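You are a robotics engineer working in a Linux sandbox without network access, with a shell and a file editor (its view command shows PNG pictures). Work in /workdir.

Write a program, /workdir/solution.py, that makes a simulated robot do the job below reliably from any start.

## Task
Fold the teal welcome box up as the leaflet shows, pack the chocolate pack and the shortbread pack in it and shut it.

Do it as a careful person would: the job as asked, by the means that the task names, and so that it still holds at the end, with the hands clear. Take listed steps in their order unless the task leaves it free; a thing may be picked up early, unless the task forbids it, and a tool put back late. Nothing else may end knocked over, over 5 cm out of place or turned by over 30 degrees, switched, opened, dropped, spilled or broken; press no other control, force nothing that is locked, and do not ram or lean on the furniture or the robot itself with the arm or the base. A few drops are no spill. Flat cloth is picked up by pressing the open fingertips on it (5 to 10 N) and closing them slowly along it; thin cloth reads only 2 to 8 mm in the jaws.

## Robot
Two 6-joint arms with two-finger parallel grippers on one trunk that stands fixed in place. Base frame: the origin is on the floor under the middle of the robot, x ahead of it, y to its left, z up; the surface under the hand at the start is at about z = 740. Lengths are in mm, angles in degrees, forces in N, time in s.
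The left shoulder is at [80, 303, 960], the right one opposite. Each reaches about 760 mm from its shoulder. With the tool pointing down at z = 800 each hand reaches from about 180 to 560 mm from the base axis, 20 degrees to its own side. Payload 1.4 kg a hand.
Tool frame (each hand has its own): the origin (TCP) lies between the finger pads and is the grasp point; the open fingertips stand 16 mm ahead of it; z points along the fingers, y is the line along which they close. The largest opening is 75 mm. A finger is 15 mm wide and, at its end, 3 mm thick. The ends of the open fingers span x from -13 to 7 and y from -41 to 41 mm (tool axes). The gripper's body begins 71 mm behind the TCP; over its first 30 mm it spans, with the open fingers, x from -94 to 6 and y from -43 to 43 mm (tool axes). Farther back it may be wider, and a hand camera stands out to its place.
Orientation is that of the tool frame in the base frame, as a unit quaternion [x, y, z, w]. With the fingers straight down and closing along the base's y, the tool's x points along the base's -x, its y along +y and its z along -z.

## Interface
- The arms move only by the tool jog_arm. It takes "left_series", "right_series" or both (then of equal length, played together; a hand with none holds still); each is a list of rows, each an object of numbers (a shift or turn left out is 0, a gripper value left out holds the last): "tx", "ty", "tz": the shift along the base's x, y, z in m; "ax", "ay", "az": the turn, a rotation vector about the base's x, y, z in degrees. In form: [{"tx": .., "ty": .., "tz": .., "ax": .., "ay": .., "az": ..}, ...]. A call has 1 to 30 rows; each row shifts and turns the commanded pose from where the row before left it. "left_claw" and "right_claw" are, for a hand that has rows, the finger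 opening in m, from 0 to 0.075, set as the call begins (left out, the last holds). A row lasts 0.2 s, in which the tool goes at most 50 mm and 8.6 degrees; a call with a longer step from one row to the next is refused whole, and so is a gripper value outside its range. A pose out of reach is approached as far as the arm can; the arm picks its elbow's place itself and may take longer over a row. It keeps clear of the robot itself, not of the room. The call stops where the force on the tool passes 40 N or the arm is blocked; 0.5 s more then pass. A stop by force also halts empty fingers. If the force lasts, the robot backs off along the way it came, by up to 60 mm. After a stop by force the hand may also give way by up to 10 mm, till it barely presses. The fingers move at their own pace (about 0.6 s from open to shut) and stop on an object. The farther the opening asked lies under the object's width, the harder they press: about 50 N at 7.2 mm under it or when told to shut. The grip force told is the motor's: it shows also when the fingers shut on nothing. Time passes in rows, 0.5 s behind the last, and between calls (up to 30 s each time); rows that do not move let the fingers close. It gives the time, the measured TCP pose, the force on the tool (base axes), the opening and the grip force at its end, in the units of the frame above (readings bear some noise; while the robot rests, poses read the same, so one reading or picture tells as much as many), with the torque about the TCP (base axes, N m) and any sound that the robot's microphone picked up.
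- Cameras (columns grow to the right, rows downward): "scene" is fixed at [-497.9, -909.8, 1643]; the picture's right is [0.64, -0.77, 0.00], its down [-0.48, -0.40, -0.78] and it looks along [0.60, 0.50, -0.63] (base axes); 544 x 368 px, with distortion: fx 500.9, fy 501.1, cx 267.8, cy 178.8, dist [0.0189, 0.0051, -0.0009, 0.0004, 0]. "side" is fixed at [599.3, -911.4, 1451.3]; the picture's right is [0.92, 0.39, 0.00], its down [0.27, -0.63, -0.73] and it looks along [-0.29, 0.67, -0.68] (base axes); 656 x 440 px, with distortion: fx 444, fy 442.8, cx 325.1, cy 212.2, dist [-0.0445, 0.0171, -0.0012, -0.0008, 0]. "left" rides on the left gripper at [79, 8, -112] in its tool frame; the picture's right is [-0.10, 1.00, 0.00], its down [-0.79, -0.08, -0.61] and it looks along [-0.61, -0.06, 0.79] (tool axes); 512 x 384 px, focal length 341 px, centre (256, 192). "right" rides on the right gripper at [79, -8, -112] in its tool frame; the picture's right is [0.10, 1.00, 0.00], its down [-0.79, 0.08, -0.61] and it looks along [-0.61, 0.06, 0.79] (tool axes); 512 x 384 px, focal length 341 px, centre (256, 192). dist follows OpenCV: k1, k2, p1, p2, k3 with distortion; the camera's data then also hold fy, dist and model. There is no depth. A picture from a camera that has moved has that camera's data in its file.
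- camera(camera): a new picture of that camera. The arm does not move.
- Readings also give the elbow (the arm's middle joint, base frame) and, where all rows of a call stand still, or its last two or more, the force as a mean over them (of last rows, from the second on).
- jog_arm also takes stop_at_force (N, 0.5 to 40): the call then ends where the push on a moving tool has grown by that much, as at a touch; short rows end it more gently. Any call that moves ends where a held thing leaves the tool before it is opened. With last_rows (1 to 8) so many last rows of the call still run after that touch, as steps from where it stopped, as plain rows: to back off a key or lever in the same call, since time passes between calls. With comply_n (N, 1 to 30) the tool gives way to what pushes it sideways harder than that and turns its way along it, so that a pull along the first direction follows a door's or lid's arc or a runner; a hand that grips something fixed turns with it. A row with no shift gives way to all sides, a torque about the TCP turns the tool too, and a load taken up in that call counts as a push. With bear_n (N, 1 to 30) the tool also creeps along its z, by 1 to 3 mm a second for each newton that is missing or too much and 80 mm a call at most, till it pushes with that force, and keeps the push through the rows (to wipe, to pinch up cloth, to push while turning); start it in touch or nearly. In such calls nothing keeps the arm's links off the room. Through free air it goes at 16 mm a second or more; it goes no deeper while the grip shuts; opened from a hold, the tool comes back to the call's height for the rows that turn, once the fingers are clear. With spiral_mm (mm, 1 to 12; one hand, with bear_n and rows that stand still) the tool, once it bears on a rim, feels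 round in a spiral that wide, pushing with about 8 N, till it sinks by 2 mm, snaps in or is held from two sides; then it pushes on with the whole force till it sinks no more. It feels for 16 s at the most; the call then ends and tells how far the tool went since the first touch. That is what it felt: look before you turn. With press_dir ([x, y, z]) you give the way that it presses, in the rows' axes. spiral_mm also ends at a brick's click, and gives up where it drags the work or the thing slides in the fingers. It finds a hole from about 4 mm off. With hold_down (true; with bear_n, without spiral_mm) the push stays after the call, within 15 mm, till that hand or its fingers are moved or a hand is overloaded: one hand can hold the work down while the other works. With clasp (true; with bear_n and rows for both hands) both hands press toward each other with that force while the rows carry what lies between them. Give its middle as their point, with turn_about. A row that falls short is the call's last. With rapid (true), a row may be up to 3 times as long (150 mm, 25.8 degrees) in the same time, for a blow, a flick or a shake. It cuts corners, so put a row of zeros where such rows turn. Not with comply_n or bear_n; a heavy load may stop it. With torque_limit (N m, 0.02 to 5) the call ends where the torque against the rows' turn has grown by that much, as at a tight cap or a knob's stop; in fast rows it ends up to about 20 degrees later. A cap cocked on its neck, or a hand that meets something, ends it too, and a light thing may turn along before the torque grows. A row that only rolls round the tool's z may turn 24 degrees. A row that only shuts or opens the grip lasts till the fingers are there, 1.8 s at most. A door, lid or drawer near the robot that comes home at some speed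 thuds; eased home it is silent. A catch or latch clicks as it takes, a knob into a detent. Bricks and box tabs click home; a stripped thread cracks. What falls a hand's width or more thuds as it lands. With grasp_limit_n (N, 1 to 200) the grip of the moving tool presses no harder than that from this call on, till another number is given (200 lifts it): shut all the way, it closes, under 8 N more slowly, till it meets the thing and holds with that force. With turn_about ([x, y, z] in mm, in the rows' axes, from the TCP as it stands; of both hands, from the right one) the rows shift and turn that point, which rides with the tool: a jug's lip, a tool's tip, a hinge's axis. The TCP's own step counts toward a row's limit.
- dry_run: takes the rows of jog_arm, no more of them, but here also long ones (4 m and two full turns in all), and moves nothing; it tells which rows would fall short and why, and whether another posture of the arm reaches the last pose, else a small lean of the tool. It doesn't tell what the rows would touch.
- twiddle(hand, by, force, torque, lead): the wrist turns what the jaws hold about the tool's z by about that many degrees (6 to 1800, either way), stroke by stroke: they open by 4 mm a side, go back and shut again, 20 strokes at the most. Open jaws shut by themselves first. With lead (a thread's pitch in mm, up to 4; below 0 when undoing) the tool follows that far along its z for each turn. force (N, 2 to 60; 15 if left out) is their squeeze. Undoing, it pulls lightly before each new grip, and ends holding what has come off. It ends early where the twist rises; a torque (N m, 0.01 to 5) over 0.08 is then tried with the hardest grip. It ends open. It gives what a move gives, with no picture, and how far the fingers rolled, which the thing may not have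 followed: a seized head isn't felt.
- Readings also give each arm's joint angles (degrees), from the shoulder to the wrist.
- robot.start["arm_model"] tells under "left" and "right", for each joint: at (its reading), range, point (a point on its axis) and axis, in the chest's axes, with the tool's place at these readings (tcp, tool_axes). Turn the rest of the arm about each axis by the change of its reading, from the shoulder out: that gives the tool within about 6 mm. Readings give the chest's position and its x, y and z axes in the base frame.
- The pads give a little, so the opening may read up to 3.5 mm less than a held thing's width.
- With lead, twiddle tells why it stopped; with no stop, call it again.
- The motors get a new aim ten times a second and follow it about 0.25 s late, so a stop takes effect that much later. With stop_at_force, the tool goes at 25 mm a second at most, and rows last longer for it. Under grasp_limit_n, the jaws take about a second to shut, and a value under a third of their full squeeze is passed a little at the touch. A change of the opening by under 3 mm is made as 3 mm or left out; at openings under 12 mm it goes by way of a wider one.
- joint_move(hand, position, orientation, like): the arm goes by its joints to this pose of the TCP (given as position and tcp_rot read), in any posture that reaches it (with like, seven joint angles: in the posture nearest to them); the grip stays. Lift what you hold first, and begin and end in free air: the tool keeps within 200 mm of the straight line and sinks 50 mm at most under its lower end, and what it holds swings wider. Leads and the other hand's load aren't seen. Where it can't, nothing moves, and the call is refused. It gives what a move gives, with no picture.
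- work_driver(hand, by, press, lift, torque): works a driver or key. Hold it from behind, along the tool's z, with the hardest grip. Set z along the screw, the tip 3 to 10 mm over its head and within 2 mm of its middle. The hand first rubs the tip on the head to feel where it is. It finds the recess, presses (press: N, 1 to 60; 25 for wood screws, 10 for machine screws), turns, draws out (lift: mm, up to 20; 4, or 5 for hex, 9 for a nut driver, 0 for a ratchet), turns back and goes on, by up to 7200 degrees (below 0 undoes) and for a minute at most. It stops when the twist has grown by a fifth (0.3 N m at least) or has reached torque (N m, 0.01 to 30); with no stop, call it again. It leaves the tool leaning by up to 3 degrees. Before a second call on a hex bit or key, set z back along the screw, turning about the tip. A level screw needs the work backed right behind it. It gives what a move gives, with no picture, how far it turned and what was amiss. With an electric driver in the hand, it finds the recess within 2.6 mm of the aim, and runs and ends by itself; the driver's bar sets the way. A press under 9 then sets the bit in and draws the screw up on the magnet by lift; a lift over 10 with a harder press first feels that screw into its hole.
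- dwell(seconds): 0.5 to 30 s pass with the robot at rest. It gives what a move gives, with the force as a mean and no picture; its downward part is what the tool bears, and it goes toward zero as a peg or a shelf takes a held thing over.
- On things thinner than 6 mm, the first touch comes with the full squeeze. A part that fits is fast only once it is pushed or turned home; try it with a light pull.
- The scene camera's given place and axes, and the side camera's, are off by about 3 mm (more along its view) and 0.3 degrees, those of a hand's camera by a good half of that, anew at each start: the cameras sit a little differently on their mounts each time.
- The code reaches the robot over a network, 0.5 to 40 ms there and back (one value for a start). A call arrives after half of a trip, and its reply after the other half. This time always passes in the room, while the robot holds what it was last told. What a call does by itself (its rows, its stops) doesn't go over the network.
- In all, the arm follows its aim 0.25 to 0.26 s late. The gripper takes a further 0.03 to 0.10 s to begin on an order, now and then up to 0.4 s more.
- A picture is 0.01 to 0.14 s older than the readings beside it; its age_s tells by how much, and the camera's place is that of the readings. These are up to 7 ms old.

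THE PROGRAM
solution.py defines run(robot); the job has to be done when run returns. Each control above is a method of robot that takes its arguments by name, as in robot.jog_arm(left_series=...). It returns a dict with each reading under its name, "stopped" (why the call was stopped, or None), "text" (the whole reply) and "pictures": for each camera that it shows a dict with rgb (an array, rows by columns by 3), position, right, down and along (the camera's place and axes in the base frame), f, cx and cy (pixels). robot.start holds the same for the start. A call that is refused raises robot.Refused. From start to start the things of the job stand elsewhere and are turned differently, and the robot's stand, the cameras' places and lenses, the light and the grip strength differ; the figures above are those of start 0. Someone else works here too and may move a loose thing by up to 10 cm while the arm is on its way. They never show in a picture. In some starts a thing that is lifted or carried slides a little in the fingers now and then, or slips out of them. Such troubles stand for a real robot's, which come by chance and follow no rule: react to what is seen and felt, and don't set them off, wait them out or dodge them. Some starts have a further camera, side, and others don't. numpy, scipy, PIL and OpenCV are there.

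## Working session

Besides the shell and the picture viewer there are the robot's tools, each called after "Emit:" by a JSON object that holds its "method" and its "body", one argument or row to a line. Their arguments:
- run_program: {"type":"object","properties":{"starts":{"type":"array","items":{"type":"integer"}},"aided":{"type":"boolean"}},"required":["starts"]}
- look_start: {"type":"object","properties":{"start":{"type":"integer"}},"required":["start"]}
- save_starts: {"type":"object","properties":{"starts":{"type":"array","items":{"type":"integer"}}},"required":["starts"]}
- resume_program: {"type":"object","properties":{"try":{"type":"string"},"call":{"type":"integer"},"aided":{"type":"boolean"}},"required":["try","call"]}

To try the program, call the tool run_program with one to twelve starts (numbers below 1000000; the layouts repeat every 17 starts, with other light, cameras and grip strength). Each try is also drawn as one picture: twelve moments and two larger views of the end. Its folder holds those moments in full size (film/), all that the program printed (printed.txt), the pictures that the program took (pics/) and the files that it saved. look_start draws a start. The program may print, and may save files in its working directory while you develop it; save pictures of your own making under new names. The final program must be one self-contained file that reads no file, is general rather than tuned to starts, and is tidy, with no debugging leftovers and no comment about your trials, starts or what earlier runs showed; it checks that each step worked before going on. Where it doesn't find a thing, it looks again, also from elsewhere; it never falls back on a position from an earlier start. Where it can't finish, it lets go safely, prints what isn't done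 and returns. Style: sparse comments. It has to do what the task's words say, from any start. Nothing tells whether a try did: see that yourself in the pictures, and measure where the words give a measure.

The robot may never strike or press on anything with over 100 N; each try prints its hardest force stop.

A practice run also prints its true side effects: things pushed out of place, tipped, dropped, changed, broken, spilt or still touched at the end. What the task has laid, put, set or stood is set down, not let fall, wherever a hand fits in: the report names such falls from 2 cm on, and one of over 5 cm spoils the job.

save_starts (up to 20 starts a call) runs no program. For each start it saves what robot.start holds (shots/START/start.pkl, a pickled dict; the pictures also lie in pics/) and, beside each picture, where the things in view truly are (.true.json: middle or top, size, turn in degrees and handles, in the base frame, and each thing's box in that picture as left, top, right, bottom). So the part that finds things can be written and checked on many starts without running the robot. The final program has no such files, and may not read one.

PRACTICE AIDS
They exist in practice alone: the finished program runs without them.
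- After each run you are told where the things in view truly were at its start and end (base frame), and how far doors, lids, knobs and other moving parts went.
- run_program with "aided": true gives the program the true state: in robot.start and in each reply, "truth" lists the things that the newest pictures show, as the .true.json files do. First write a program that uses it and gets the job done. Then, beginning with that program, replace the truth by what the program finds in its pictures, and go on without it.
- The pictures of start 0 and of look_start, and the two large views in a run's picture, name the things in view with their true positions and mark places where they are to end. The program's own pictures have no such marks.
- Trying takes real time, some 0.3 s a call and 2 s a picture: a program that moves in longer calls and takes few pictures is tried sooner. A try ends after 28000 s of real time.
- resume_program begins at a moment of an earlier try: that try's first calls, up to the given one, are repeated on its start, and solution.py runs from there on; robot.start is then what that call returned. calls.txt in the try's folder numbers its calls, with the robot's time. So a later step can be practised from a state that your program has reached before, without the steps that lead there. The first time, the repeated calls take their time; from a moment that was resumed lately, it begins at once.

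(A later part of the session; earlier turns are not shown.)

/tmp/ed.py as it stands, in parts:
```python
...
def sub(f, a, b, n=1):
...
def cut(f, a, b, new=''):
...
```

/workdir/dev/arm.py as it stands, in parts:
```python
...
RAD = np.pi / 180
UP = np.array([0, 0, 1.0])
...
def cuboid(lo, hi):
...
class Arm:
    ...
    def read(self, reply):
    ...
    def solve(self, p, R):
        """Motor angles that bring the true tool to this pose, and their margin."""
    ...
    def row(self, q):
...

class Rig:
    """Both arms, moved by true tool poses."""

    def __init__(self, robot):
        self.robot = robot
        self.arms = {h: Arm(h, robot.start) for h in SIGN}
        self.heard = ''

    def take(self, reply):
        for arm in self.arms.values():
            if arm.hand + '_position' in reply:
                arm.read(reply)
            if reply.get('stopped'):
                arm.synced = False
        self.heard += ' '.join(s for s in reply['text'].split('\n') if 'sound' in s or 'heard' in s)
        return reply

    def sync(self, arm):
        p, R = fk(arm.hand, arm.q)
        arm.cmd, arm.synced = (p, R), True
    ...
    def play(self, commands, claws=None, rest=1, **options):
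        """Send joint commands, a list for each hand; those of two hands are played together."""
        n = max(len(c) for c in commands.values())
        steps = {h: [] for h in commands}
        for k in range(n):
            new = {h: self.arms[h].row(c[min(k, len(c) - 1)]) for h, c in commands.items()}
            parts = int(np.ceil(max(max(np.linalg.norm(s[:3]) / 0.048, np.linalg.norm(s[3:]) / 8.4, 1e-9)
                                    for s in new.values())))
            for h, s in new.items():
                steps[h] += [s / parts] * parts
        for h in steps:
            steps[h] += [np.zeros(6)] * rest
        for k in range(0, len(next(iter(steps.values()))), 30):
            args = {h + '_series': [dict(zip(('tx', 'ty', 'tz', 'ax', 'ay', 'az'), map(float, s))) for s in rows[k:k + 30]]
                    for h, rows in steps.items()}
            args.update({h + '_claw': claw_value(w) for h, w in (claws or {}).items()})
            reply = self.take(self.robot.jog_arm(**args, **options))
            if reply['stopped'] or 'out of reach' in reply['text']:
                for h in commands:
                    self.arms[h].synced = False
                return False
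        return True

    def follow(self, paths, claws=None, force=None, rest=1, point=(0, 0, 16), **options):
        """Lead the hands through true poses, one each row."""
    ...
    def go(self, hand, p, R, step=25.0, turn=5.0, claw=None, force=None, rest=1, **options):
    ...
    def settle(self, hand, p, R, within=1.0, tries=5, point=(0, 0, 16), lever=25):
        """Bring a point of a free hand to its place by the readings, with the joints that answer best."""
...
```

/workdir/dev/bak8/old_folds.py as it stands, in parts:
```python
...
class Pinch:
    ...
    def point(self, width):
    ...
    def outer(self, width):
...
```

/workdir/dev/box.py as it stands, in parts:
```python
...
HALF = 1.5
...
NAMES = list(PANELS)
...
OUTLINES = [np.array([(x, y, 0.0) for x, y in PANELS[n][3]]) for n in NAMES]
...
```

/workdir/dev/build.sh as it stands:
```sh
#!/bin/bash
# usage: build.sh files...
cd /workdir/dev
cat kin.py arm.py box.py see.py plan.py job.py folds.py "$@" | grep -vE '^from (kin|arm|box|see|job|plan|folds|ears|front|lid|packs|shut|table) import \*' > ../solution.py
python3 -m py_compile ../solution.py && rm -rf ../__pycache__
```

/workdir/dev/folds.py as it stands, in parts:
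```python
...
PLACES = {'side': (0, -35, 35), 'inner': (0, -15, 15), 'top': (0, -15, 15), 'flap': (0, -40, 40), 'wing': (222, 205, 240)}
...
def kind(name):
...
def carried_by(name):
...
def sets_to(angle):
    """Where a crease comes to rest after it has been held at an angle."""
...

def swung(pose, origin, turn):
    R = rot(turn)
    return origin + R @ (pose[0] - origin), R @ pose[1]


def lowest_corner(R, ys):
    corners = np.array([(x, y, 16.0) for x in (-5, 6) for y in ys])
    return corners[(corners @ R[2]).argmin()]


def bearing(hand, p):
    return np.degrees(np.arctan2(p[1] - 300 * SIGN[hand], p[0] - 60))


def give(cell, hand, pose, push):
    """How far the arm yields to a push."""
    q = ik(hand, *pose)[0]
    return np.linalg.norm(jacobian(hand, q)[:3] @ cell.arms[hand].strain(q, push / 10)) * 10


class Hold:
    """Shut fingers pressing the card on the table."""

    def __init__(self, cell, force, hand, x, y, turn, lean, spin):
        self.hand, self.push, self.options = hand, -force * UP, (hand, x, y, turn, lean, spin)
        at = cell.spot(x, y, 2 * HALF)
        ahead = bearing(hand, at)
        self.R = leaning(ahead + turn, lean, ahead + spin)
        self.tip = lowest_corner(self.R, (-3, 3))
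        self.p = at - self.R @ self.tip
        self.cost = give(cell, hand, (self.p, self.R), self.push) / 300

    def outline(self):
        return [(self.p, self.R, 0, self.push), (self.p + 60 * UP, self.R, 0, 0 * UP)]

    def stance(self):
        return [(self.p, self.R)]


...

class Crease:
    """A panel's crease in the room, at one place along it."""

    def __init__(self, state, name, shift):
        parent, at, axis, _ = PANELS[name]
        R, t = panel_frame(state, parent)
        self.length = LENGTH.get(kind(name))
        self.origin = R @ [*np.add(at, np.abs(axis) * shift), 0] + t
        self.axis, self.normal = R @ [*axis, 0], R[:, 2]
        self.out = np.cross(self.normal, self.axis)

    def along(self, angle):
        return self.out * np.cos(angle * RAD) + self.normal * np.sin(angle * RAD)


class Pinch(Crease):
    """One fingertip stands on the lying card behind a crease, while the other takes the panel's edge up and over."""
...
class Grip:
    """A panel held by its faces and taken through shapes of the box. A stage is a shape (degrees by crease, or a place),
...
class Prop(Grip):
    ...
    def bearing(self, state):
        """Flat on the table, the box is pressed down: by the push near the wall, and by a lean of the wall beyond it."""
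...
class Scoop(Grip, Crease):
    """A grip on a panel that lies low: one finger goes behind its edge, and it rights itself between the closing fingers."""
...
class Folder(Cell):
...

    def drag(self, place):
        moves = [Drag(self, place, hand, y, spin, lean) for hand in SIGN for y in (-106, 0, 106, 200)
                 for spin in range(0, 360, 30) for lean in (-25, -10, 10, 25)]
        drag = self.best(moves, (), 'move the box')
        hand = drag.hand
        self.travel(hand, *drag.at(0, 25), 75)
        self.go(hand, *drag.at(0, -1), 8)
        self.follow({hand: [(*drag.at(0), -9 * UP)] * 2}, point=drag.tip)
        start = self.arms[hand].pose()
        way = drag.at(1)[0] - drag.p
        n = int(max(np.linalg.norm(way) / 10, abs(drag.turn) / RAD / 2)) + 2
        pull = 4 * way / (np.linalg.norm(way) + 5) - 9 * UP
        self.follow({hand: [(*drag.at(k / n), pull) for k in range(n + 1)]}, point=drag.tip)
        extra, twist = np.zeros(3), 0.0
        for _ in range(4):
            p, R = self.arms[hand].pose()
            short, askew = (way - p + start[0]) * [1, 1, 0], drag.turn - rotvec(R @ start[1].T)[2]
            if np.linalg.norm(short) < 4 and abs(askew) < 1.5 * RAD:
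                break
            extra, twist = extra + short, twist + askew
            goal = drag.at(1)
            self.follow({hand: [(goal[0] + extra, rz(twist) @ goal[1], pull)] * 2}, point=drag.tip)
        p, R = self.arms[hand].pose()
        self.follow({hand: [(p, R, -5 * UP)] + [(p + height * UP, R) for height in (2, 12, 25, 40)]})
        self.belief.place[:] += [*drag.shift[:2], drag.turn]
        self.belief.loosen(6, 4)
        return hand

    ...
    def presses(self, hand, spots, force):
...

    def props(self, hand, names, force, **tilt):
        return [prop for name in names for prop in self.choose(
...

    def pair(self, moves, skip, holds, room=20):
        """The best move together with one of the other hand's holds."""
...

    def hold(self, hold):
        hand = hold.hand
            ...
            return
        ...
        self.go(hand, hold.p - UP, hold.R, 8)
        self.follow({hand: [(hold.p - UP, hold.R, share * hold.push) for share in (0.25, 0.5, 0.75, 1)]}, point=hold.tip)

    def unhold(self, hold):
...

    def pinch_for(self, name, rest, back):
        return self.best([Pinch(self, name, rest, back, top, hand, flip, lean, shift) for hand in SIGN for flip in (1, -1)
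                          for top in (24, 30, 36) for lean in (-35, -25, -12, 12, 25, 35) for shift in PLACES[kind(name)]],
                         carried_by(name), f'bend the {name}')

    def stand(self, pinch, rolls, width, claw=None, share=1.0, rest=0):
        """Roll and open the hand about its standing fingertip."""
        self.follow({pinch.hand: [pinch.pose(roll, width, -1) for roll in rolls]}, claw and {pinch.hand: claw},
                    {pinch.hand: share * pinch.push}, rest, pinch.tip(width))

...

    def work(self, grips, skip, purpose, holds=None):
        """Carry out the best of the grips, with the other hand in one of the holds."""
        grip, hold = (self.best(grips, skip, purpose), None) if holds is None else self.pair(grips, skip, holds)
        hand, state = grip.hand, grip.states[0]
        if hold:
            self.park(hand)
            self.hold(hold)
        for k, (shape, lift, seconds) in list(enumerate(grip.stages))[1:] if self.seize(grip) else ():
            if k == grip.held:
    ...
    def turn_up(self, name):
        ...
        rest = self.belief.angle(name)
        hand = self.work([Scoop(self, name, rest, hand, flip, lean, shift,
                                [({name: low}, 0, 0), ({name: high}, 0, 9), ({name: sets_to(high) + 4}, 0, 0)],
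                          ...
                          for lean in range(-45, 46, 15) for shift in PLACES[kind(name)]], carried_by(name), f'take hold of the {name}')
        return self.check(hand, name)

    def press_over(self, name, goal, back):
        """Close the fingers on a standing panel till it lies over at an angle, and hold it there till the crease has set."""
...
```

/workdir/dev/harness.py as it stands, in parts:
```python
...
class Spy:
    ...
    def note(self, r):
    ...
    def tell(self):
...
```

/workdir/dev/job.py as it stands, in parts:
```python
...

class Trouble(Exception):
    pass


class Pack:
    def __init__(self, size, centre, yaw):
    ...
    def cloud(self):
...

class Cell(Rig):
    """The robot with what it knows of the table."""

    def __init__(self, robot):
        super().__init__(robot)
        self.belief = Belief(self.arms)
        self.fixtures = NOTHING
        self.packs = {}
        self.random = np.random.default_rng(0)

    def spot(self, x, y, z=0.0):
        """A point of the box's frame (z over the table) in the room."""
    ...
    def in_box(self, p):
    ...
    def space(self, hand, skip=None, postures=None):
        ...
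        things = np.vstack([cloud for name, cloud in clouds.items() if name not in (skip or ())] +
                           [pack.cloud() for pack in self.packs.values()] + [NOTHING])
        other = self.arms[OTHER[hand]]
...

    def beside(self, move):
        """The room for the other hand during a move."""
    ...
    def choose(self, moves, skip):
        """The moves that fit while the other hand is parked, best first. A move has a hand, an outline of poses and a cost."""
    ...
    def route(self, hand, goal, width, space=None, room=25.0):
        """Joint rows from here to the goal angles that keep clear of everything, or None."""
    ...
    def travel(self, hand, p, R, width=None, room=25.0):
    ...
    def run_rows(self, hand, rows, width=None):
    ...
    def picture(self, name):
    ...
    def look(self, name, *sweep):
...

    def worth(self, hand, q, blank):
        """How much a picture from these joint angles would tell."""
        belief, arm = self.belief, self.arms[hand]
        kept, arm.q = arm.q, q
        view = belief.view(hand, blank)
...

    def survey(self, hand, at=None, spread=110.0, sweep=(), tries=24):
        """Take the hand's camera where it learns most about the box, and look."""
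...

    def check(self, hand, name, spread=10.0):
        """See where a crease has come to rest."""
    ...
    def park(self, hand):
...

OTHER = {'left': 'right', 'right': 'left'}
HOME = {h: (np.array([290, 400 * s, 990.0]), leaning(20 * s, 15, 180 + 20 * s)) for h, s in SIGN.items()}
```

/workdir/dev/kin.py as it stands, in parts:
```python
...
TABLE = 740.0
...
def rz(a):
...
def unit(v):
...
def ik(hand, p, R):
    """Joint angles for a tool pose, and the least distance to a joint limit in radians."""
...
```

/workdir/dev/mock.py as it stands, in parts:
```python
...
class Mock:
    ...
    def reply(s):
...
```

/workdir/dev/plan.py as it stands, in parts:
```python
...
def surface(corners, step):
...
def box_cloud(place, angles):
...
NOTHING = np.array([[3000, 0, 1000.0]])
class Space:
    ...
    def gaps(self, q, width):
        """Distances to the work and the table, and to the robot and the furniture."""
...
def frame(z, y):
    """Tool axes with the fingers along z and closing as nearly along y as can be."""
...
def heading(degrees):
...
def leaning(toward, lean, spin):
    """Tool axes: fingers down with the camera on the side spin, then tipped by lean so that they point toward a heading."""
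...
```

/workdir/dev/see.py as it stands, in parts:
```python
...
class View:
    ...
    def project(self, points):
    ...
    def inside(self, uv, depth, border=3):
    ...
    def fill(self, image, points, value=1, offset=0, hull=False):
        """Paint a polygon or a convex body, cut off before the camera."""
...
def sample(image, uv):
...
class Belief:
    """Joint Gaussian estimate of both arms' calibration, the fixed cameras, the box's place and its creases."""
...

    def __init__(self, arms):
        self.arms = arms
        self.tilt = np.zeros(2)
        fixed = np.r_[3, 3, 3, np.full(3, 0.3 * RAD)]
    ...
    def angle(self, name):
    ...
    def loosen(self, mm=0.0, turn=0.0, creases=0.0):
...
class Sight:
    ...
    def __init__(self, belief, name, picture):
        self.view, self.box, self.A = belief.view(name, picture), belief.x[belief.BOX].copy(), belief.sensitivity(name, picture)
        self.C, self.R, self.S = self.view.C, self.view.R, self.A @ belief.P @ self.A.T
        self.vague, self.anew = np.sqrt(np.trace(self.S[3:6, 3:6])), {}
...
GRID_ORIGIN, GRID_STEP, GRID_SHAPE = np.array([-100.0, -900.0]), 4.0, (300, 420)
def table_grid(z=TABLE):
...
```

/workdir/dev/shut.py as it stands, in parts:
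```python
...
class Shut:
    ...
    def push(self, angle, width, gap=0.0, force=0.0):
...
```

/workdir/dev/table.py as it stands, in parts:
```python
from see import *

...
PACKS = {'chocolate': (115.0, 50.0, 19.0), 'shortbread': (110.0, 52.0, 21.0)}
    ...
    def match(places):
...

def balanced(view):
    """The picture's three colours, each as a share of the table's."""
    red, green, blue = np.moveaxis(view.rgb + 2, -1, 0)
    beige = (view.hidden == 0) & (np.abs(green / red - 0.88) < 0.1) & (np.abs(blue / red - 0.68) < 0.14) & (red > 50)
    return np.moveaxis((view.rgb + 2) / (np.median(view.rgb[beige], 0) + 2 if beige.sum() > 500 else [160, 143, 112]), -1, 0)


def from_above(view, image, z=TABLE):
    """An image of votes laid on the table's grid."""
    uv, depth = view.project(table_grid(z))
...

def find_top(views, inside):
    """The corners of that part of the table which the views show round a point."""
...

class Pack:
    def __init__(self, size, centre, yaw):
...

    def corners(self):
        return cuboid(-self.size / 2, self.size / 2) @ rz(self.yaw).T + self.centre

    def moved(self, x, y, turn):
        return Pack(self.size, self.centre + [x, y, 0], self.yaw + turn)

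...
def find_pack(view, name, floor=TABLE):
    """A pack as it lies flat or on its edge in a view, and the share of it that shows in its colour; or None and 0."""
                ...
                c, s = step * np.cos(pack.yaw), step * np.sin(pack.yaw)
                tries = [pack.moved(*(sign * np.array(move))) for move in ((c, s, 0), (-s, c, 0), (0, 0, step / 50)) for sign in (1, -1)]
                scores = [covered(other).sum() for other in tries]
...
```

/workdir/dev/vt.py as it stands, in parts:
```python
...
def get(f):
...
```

```bash
cd /workdir/dev; cat /tmp/ed.py; python3 - <<'E'
exec(open('/tmp/ed.py').read())
# table edges and colours
cut('table.py','def balanced(view):','def from_above','''def balanced(view):
    """The picture's three colours, each as a share of the table's."""
    uv, depth = view.project(table_grid()[95:165, 140:310])
    colours = sample(view.rgb, uv)[view.inside(uv, depth) & (sample(view.hidden, uv) == 0)] + 2
    beige = colours[(np.abs(colours[:, 1:] / colours[:, :1] - [0.88, 0.68]) < [0.1, 0.14]).all(1) & (colours[:, 0] > 50)]
    return np.moveaxis((view.rgb + 2) / (np.median(beige, 0) if len(beige) > 30 else [160, 143, 112]), -1, 0)


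''')
cut('table.py','def find_top(views','class Pack:','''def find_rim(views):
    """How near and how far to the left the table top reaches, as far as the views show it."""
    votes = 0
    for view in views:
        red, green, blue = balanced(view)
        beige = (np.abs(blue / red - 0.97) < 0.14) & (np.abs(green / red - 1) < 0.06) & (red > 0.35)
        votes = votes + from_above(view, np.where(beige, 1, np.where(view.teal > view.level, 0, -1)))
    top = cv2.morphologyEx(np.uint8(votes > 0), cv2.MORPH_OPEN, np.ones((5, 5), np.uint8))
    near = [np.argmax(column) for column in top.T[150:310] if column.any()]
    left = [len(row) - 1 - np.argmax(row[::-1]) for row in top[95:165] if row.any()]
    return GRID_ORIGIN + GRID_STEP * np.array([np.percentile(near, 25), np.median(left)]) if near and left else None


''')
sub('plan.py','from see import *','from table import *')
sub('build.sh','see.py plan.py','see.py table.py plan.py')
sub('build.sh','|table)','|table|main)')
# stops raise
cut('job.py','class Trouble','class Cell','')
sub('arm.py','''class Rig:''','''class Trouble(Exception):
    pass


class Rig:''')
sub('arm.py','''        self.heard += ' '.join(s for s in reply['text'].split('\\n') if 'sound' in s or 'heard' in s)
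''','''        self.heard += ' '.join(s for s in reply['text'].split('\\n') if 'heard' in s)
        if reply.get('stopped'):
            raise Trouble(reply['stopped'].split(';')[0])
''')
sub('arm.py',"if reply['stopped'] or 'out of reach' in reply['text']:","if 'out of reach' in reply['text']:")
sub('see.py','''    def __init__(self, arms):
        self.arms = arms
''','''    def __init__(self, arms, packs):
        self.arms, self.packs = arms, packs
''')
sub('see.py','''        self.C, self.R, self.S = self.view.C''','''        for pack in belief.packs.values():
            self.view.fill(self.view.hidden, pack.corners(3), hull=True)
        self.C, self.R, self.S = self.view.C''')
sub('table.py','''    def corners(self):
        return cuboid(-self.size / 2, self.size / 2) @''','''    def corners(self, margin=0.0):
        return cuboid(-self.size / 2 - margin, self.size / 2 + margin) @''')
sub('job.py','''        self.belief = Belief(self.arms)
        self.fixtures = NOTHING
        self.packs = {}
''','''        self.packs, self.fixtures, self.rim = {}, NOTHING, None
        self.belief = Belief(self.arms, self.packs)
''')
sub('job.py','[pack.cloud() for pack','[surface(pack.corners(), 6) for pack')
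cut('job.py','    def survey(self','    def check(self','''    def vantage(self, hand, centre, spread, distances, worth, sight=(-0.42, 0, 0.9), tries=24):
        """Take the hand's camera to the best of some places from which it sees a point."""
        arm, space = self.arms[hand], self.space(hand)
        if not arm.synced:
            self.sync(arm)
        unsure = np.sqrt(np.trace(self.belief.P[self.belief.SLOT[hand], self.belief.SLOT[hand]][3:6, 3:6])) > 4 * RAD
        options = []
        for _ in range(800):
            aim = centre + np.r_[self.random.uniform(-spread, spread, 2), 0]
            ahead = bearing(hand, aim)
            R = leaning(ahead + self.random.uniform(-90, 90), self.random.uniform(-10, 40), ahead + 180 + self.random.uniform(-95, 95))
            way = R @ unit(sight)
            p = aim - way * self.random.uniform(*distances) - R @ arm.mount[0]
            q, margin = ik(hand, p, R)
            if margin > 0.15 and way[2] < -0.5 and abs(p[1]) < 540 and min(space.gaps(q, 75)) > (60 if unsure else 35):
                options.append((worth(q, way) - 0.7 * np.abs(q - arm.q).max(), len(options), q))
                if len(options) == tries:
                    break
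        for _, _, q in sorted(options, reverse=True)[:6]:
            rows = self.route(hand, q, 75, space, 45 if unsure else 25)
            if rows:
                self.run_rows(hand, rows, 75)
                return True
        return False

    def survey(self, hand, at=None, spread=110.0, sweep=()):
        """Look at the box from where the hand's camera learns most about it."""
        return (self.vantage(hand, self.spot(0, 30) if at is None else at, spread, (210, 360), lambda q, way: self.worth(hand, q))
                and self.look(hand, *sweep))

    def peer(self, hand, at, distance, sight=(-0.42, 0, 0.9)):
        """A steep view of a point on the table, or None."""
        if self.vantage(hand, np.r_[at[:2], TABLE], 8, (distance, distance + 70), lambda q, way: -20 * way[2], sight):
            return self.belief.view(hand, self.picture(hand))
        return None

    def locate(self, hand):
        for tries in range(6):
            if self.survey(hand):
                return
            self.belief.loosen(5, 2, 2 * tries)
            if tries % 2:
                self.look('scene')
        raise Trouble('the box is not to be seen where it was')

''')
sub('job.py','''    def worth(self, hand, q, blank):
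        """How much a picture from these joint angles would tell."""
        belief, arm = self.belief, self.arms[hand]
''','''    def worth(self, hand, q):
        """How much a picture from these joint angles would tell."""
        belief, arm = self.belief, self.arms[hand]
        blank = dict(rgb=np.zeros((384, 512, 3), np.uint8), f=340.6, cx=256, cy=192)
''')
sub('job.py','''OTHER = {''','''def bearing(hand, p):
    return np.degrees(np.arctan2(p[1] - 300 * SIGN[hand], p[0] - 60))


OTHER = {''')
cut('folds.py','def bearing(hand, p)','def give(','')
cut('folds.py','def swung(','def lowest_corner','')
cut('folds.py','class Hold:','class Crease:','''def wrapped(angle, period=2 * np.pi):
    return (angle + period / 2) % period - period / 2


class Hold:
    """Shut fingers pressing on a point; given a path of points, they take what they press on along it."""

    def __init__(self, cell, force, hand, path, turn, lean, spin):
        self.hand, self.push, self.options = hand, -force * UP, (hand, turn, lean, spin)
        ahead = bearing(hand, np.mean(path, 0))
        self.R = leaning(ahead + turn, lean, ahead + spin)
        self.tip = lowest_corner(self.R, (-3, 3))
        self.path = np.array(path) - self.R @ self.tip
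        self.p = self.path[0]
        self.cost = give(cell, hand, (self.p, self.R), self.push) / 300

    def outline(self):
        return [(p, self.R, 0, self.push) for p in self.path[::4]] + [(self.p + 60 * UP, self.R, 0, 0 * UP)]

    def stance(self):
        return [(self.p, self.R)]


''')
cut('folds.py','    def drag(self, place):','    def props(','''    def presses(self, hand, paths, force, leans=(20, 40)):
        return self.choose([Hold(self, force, hand, path, turn, lean, spin) for path in paths
                            for turn in (-60, -30, 0, 30, 60) for lean in leans for spin in (90, 180, 270)], ())

    def weights(self, hand, spots, force):
        """Ways to hold the card down at one of these spots."""
        return self.presses(hand, [[self.spot(x, y, 2 * HALF)] for x, y in spots], force)

''')
cut('folds.py','    def pair(self','    def hold(self','''    def match(self, moves, skip, holds=None, room=20):
        """The best move, the hold of the other hand that goes with it, and how well they fit."""
        moves = self.choose(moves(), skip)[:14]
        if not moves or holds is None:
            return (moves[0], None, moves[0].fit) if moves else (None, None, 0.0)
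        holds, best, merit = holds(), (None, None, 0.0), -np.inf
        for move in moves:
            space = self.beside(move)
            for hold in holds:
                if min(move.fit, hold.fit) - move.cost - hold.cost > merit:
                    fit = min(move.fit, hold.fit, *((space.gaps(space.arm.solve(*pose)[0], 0)[1] - room) / 25 for pose in hold.stance()))
                    if fit > 0 and fit - move.cost - hold.cost > merit:
                        best, merit = (move, hold, fit), fit - move.cost - hold.cost
        return best

    def plan(self, purpose, moves, skip, holds=None, room=20, stay=False):
        """Choose a move and set the other hand to its hold, or out of the way. The box is moved where nothing fits."""
        move, hold, fit = self.match(moves, skip, holds, room)
        if move is None and not stay:
            here, fits = self.belief.place.copy(), []
            places = self.places(here)[1:25]
            for place in places:
                self.belief.place[:] = place
                fits.append(self.match(moves, skip, holds, room)[2])
                if fits[-1] > 0.3:
                    break
            self.belief.place[:] = here
            self.note('arranged', None, np.round(fits, 2))
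            if any(fits):
                self.shift(places[np.argmax(fits)])
                move, hold, fit = self.match(moves, skip, holds, room)
        if move is None:
            raise Trouble(f'no hand can {purpose}')
        self.note(purpose, None, move.options, hold and hold.options, round(fit, 2))
        self.park(move.hand if hold else OTHER[move.hand])
        if hold:
            self.hold(hold)
        return move, hold

    def places(self, wish):
        """Places to which the box can be slid, those nearest to the wish first."""
        here = self.belief.place
        local = box_cloud(np.zeros(3), self.belief.angles)[::3]
        things = cKDTree(np.vstack([self.fixtures] + [surface(pack.corners(), 6) for pack in self.loose().values()]))

        def gap(place):
            return min(things.query(local @ rz(place[2]).T + [*place[:2], 0], distance_upper_bound=30)[0].min(), 30)
        steps = [np.array([x, y, turn]) for x in range(-60, 61, 20) for y in range(-60, 61, 30) for turn in range(-30, 31, 10)]
        places, least = [], min(gap(here) - 6, 6)
        for step in sorted(steps, key=lambda step: np.linalg.norm(step / [20, 30, 10])):
            way = np.r_[wish[:2] - here[:2], wrapped(wish[2] - here[2])] + step * [1, 1, RAD]
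            base = OUTLINES[0] @ rz((here + way)[2]).T
            if (here + way)[0] + base[:, 0].min() > self.rim[0] - 5 and gap(here + way) > 12 and all(gap(here + way * t) > least for t in (0.2, 0.4, 0.6, 0.8)):
                places.append(here + way)
                if len(places) == 25:
                    break
        return places

    def loose(self):
        """The packs that are not in the box."""
        return {name: pack for name, pack in self.packs.items() if np.abs(self.in_box(pack.centre)[:2]).max() > 80}

    def bring(self, x, y, yaw):
        """Slide the box as near to a place as there is room."""
        for _ in range(4):
            places = self.places(np.array([x, y, yaw * RAD]))
            if not places:
                raise Trouble('there is no room for the box')
            if (np.abs(places[0] - self.belief.place) < [9, 18, 5 * RAD]).all():
                return
            self.shift(places[0])

    def shift(self, place):
        """Slide the box by a wall that stands, or else under both hands."""
        walls = ['front'] if self.belief.angle('inner') > 70 else [name for name in ('side+', 'side-') if self.belief.angle(name) > 65]
        if not walls:
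            return self.drag(place)
        self.locate(self.work('move the box', lambda: [
            Grip(self, name, hand, flip, lean, shift, 25, [({}, 0, 0), ({'place': place}, 0, 0)], abs(lean) / 200 + abs(shift) / 300)
            for name in walls for hand in SIGN for flip in (1, -1) for lean in range(-45, 46, 15) for shift in (-30, 0, 30)], NAMES, stay=True))

    def drag(self, place):
        here = self.belief.place.copy()
        for share in (1, 0.5, 0.25):
            places = np.linspace(here, here + share * (place - here), 9)
            lefts, rights = (self.presses(hand, [[rz(at[2]) @ [0, y, 0] + [*at[:2], TABLE + 2 * HALF] for at in places] for y in ys], 7, (10, 25, 40))[:12]
                             for hand, ys in (('left', (-106, -50)), ('right', (200, 106))))
            for pair in sorted(((a, b) for a in lefts for b in rights), key=lambda pair: sum(hold.cost - hold.fit for hold in pair)):
                postures = [[self.arms[hold.hand].solve(p, hold.R)[0] for p in hold.path[::4]] for hold in pair]
                if all(self.space('left', (), [(b, 0)]).gaps(a, 0)[1] > 25 for a, b in zip(*postures)):
                    self.note('drag', None, share, pair[0].options, pair[1].options, round(pair[0].fit, 2), round(pair[1].fit, 2))
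                    self.park('right')
                    self.slide(pair)
                    self.belief.place[:] = places[-1]
                    self.belief.loosen(6, 3)
                    self.park('right')
                    return self.locate('left')
        raise Trouble('the hands cannot slide the box')

    def slide(self, holds):
        """Press on something and take it along the holds' paths."""
        for hold in holds:
            self.hold(hold)
        starts = [self.arms[hold.hand].pose()[0] for hold in holds]
        ways = [hold.path[-1] - hold.p for hold in holds]
        forces = {hold.hand: hold.push - 0.35 * hold.push[2] * way / (np.linalg.norm(way) + 5) for hold, way in zip(holds, ways)}
        steps = np.linspace(0, 8, int(np.abs(ways).max() / 10) + 3)
        self.follow({hold.hand: [(np.array([np.interp(t, range(9), part) for part in hold.path.T]), hold.R) for t in steps] for hold in holds}, force=forces)
        extra = np.zeros((len(holds), 3))
        for _ in range(4):
            short = (np.add(starts, ways) - [self.arms[hold.hand].pose()[0] for hold in holds]) * [1, 1, 0]
            self.note(' short', None, *short[:, :2])
            if np.abs(short).max() < 4:
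                break
            extra += np.clip(short, -20, 20)
            self.follow({hold.hand: [(hold.path[-1] + more, hold.R)] * 2 for hold, more in zip(holds, extra)}, force=forces)
        for hold in holds:
            hold.p = np.r_[self.arms[hold.hand].pose()[0][:2], hold.p[2]]
        self.follow({hold.hand: [(hold.p, hold.R, hold.push)] * 2 for hold in holds})
        for hold in holds:
            self.unhold(hold)

''')
cut('folds.py','    def pinch_for(self','    def stand(self','''    def pinch_for(self, name, rest, back):
        def pinches():
            options = [Pinch(self, name, rest, back, top, hand, flip, lean, shift) for hand in SIGN for flip in (1, -1)
                       for top in (24, 30, 36) for lean in (-35, -25, -12, 12, 25, 35) for shift in PLACES[kind(name)]]
            return [pinch for pinch in options if (pinch.foot + (pinch.wide if rest < 50 else 0) * pinch.out)[0] > self.rim[0] + 4]
        return self.plan(f'bend the {name}', pinches, carried_by(name))[0]

''')
sub('folds.py','''    def work(self, grips, skip, purpose, holds=None):
        """Carry out the best of the grips, with the other hand in one of the holds."""
        grip, hold = (self.best(grips, skip, purpose), None) if holds is None else self.pair(grips, skip, holds)
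        hand, state = grip.hand, grip.states[0]
        if hold:
            self.park(hand)
            self.hold(hold)
''','''    def work(self, purpose, grips, skip, holds=None, stay=False):
        """Carry out the best of the grips, with the other hand in one of the holds."""
        grip, hold = self.plan(purpose, grips, skip, holds, stay=stay)
        hand, state = grip.hand, grip.states[0]
''')
cut('folds.py','        hand = self.work([Scoop(self, name, rest, hand, flip, lean, shift,','        return self.check(hand, name)\n\n    def press_over','''        hand = self.work(f'take hold of the {name}', lambda: [
            Scoop(self, name, rest, hand, flip, lean, shift, [({name: low}, 0, 0), ({name: high}, 0, 9), ({name: sets_to(high) + 4}, 0, 0)],
                  0.03 * bool(shift) + abs(lean) / 200 + (low - high) / 60)
            for hand in SIGN for flip in (1, -1) for low in (65, 72, 80) for high in (110, 120, 130, 140)
            for lean in range(-45, 46, 15) for shift in PLACES[kind(name)]], carried_by(name))
''')
sub('folds.py',"self.follow({hand: [(hold.p - UP, hold.R, share * hold.push) for share in (0.25, 0.5, 0.75, 1)]}, point=hold.tip)","self.follow({hand: [(hold.p - UP, hold.R, share * hold.push) for share in (0.25, 0.5, 0.75, 1)]}, point=hold.tip)")
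E
cat > packs.py <<'E'
from shut import *

# ---------------------------------------------------------------- the packs


class Carry:
    """A pack taken across its width and set down at a goal."""

    def __init__(self, pack, goal, hand, flip, lean, laps):
        self.hand, self.pack, self.goal, self.options = hand, pack, goal, (hand, flip, lean, laps)
        along = heading(pack.yaw / RAD)
        self.R = frame(-UP + np.tan(lean * RAD) * along, flip * np.cross(UP, along))
        self.p = pack.centre - self.R @ [-3, 0, 8]
        self.p[2] = pack.centre[2] - pack.size[2] / 2 + 4 - self.R[2] @ lowest_corner(self.R, [0])
        self.turn, self.width = (goal.yaw - pack.yaw) % np.pi - laps * np.pi, pack.size[1]
        self.opening = 75 if pack.centre[2] - pack.size[2] / 2 < TABLE + 1 else self.width + 12
        self.cost = abs(lean) / 60 + abs(self.turn) / 20

    def load(self, t, height=0.0):
        return self.pack.moved(*(t * (self.goal.centre - self.pack.centre) + height * UP), t * self.turn)

    def pose(self, t, height=0.0):
        R = rz(t * self.turn)
        return self.load(t, height).centre + R @ (self.p - self.pack.centre), R @ self.R

    def outline(self):
        return [(*self.pose(0, height), self.opening, 0 * UP) for height in (0, 60)] + [
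            (*self.pose(t, height), self.width + 8, 0 * UP) for t, height in ((0.33, 70), (0.67, 70), (1, 70), (1, 0))]


class Packer(Closer):
    def sight_pack(self, name, views):
        """Take the best sight of a pack in these views as its place, and tell how good it is."""
        pack, share = max((find_pack(view, name) for view in views if view), key=lambda found: found[1], default=(None, 0))
        if share > 0.3:
            if np.abs(self.in_box(pack.centre)[:2]).max() < 85:
                pack, share = max((find_pack(view, name, TABLE + 2 * HALF) for view in views if view), key=lambda found: found[1])
            self.packs[name] = pack or self.packs.get(name)
        self.note('sight', name and None, name, round(share, 2), self.robot.pack_error(name, pack))
        return share

    def spot_pack(self, name):
        """Look at a pack from close by; where it is not at its place, look round for it."""
        for tries in range(7):
            if name in self.packs and self.sight_pack(name, [self.peer('left', self.packs[name].centre, 210 + 20 * tries)]) > 0.86 - 0.05 * tries:
                return self.packs[name]
            if tries or name not in self.packs:
                at = ((380, 200), (520, 100), (330, -30), (420, 380), (480, -120), (250, 150), (620, 200))[tries]
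                self.sight_pack(name, [self.peer('left', at, 360, OVERVIEW), self.belief.view('scene', self.picture('scene'))])
        raise Trouble(f'the {name} pack is not to be seen')

    def carry(self, name, goal):
        """Move a pack to a goal; one that no hand can take is first pulled nearer."""
        pack = self.packs.pop(name)
        moves = self.choose([Carry(pack, goal, hand, flip, lean, laps) for hand in SIGN for flip in (1, -1)
                             for lean in range(-30, 31, 10) for laps in (0, 1)], ()) if pack.size[2] < 30 else []
        self.packs[name] = pack
        if not moves:
            return self.pull(name)
        move = moves[0]
        hand, arm = move.hand, self.arms[move.hand]
        self.note('carry', None, name, move.options, round(move.fit, 2))
        self.park(OTHER[hand])
        self.travel(hand, *move.pose(0, 60), move.opening)
        self.go(hand, *move.pose(0, 26), 12)
        self.settle(hand, *move.pose(0, 26), 2.5, 3)
        self.go(hand, *move.pose(0), 8)
        self.grip(hand, move.width + 4, 1)
        self.grip(hand, move.width - 3.5)
        self.note('took', hand, arm.grip)
        if arm.grip < 5 or abs(arm.width - move.width + 1.5) > 4:
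            self.grip(hand, move.opening)
            raise Trouble(f'the {name} pack was missed')
        p, R = arm.pose()
        move.p = move.p + np.outer(*[heading(pack.yaw / RAD)] * 2) @ (p - move.p) + UP * (p - move.p)[2]
        del self.packs[name]
        things = self.space(hand, ()).things.data
        steps = np.linspace(0, 1, int(max(np.linalg.norm(goal.centre - pack.centre) / 18, abs(move.turn) / RAD / 6)) + 2)
        under = [(np.abs((things - load.centre) @ rz(load.yaw))[:, :2] < load.size[:2] / 2 + 30).all(1) & (things[:, 2] < TABLE + 60)
                 for load in map(move.load, steps)]
        heights = [things[near, 2].max(initial=TABLE) - TABLE + 17 for near in under]
        try:
            self.packs[name] = pack
            self.go(hand, *move.pose(0, heights[0]), 10, force=UP)
            for part in np.array_split(np.arange(len(steps)), len(steps) // 5 + 1):
                self.packs[name] = move.load(steps[part[len(part) // 2]])
                self.follow({hand: [move.pose(steps[k], max(heights[max(k - 1, 0):k + 2])) for k in part]}, force={hand: UP}, rest=0)
            self.packs[name] = goal
            for height in (heights[-1], 8):
                self.go(hand, *move.pose(1, height), 10, force=UP)
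                self.settle(hand, *move.pose(1, height), 2.5, 3)
        finally:
            self.note('carried', hand, arm.grip)
        self.go(hand, *move.pose(1, -2), 5, force=-UP)
        self.grip(hand, move.width + 8, 2)
        self.go(hand, *move.pose(1, 75), 12)

    def pull(self, name):
        """Draw a pack toward the open table under a fingertip; one that stands on its edge falls flat by that."""
        pack = self.packs[name]
        top, aside = pack.centre + UP * pack.size[2] / 2, heading(pack.yaw / RAD + 90)
        others = cKDTree(np.vstack([self.fixtures, box_cloud(self.belief.place, self.belief.angles)] +
                                   [surface(other.corners(), 6) for other in self.packs.values() if other is not pack]))
        ways = [40 * aside, -40 * aside] if pack.size[2] > 30 else [far * heading(toward) for far in (120, 80, 50) for toward in range(0, 360, 20)]
        free = [way for way in ways if self.on_table(pack.moved(*way, 0)) and
                others.query(np.vstack([surface(pack.corners(), 12) + way * t for t in (0.33, 0.67, 1)]))[0].min() > 6]
        for way in sorted(free, key=lambda way: np.linalg.norm(top + way - [400, 260, TABLE]))[:4]:
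            del self.packs[name]
            holds = self.presses('left', [np.linspace(top, top + way, 9)], 4, (20, 35, 50))
            self.packs[name] = pack
            if holds:
                self.note('pull', None, name, way, holds[0].options, round(holds[0].fit, 2))
                self.park('right')
                self.slide(holds[:1])
                self.packs[name] = pack.moved(*way, 0)
                return
        raise Trouble(f'the {name} pack is out of reach')

    def on_table(self, pack):
        corners = pack.corners()
        return corners[:, 0].min() > self.rim[0] + 8 and corners[:, 1].max() < self.rim[1] - 8

    def clear_table(self):
        """Put the packs aside, out of the way of the folding."""
        for _ in range(8):
            names = [name for name, pack in self.packs.items() if pack.corners()[:, 1].min() < 235]
            if not names:
                return
            name = max(names, key=lambda name: self.packs[name].centre[1])
            pack = self.spot_pack(name)
            others = cKDTree(np.vstack([box_cloud(self.belief.place, self.belief.angles)] +
                                       [surface(other.corners(), 6) for other in self.packs.values() if other is not pack]))
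            size = PACKS[name]
            goals = [Pack(size, [x, y, TABLE + size[2] / 2], 0) for y in (330, 305, 280, 268, 400) for x in (350, 490, 400, 440, 300)]
            goals = [goal for goal in goals if self.on_table(goal) and others.query(surface(goal.corners(), 12))[0].min() > 24]
            if not goals:
                raise Trouble(f'there is no room for the {name} pack')
            self.carry(name, goals[0])
            self.spot_pack(name)
        raise Trouble('the packs stay in the way')

    def stowed(self, name):
        corners = self.in_box(self.packs[name].corners())
        return self.packs[name].size[2] < 30 and np.abs(corners[:, 0]).max() < 80 and -63 < corners[:, 1].min() and corners[:, 1].max() < 72

    def stow(self, name):
        """Lay a pack in the tray, in that half which the other leaves free."""
        others = [self.in_box(pack.centre) for other, pack in self.packs.items() if other != name and other not in self.loose()]
        self.locate('left')
        pack = self.spot_pack(name)
        if not self.stowed(name):
            x = -37 * (np.sign(others[0][0]) if others else 1 if name in self.loose() else -np.sign(self.in_box(pack.centre)[0]))
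            self.carry(name, Pack(PACKS[name], self.spot(x, 4, 2 * HALF + PACKS[name][2] / 2), self.belief.place[2] + np.pi / 2))
            self.spot_pack(name)


OVERVIEW = (-0.55, 0, 0.83)
E
python3 - <<'E'
import os; os.chdir('/workdir/dev')
exec(open('/tmp/ed.py').read())
sub('table.py','''    def moved(self, x, y, turn):
        return Pack(self.size, self.centre + [x, y, 0], self.yaw + turn)''','''    def moved(self, x, y, z, turn):
        return Pack(self.size, self.centre + [x, y, z], self.yaw + turn)''')
sub('table.py','((c, s, 0), (-s, c, 0), (0, 0, step / 50))','((c, s, 0, 0), (-s, c, 0, 0), (0, 0, 0, step / 50))')
E
```

```text
import os
os.chdir('/workdir/dev')
def sub(f, a, b, n=1):
    s = open(f).read(); assert a in s, (f, a); open(f, 'w').write(s.replace(a, b) if n == 0 else s.replace(a, b, n))
def cut(f, a, b, new=''):
    s = open(f).read(); i = s.index(a); j = s.index(b, i) if b else len(s); open(f, 'w').write(s[:i] + new + s[j:])
```

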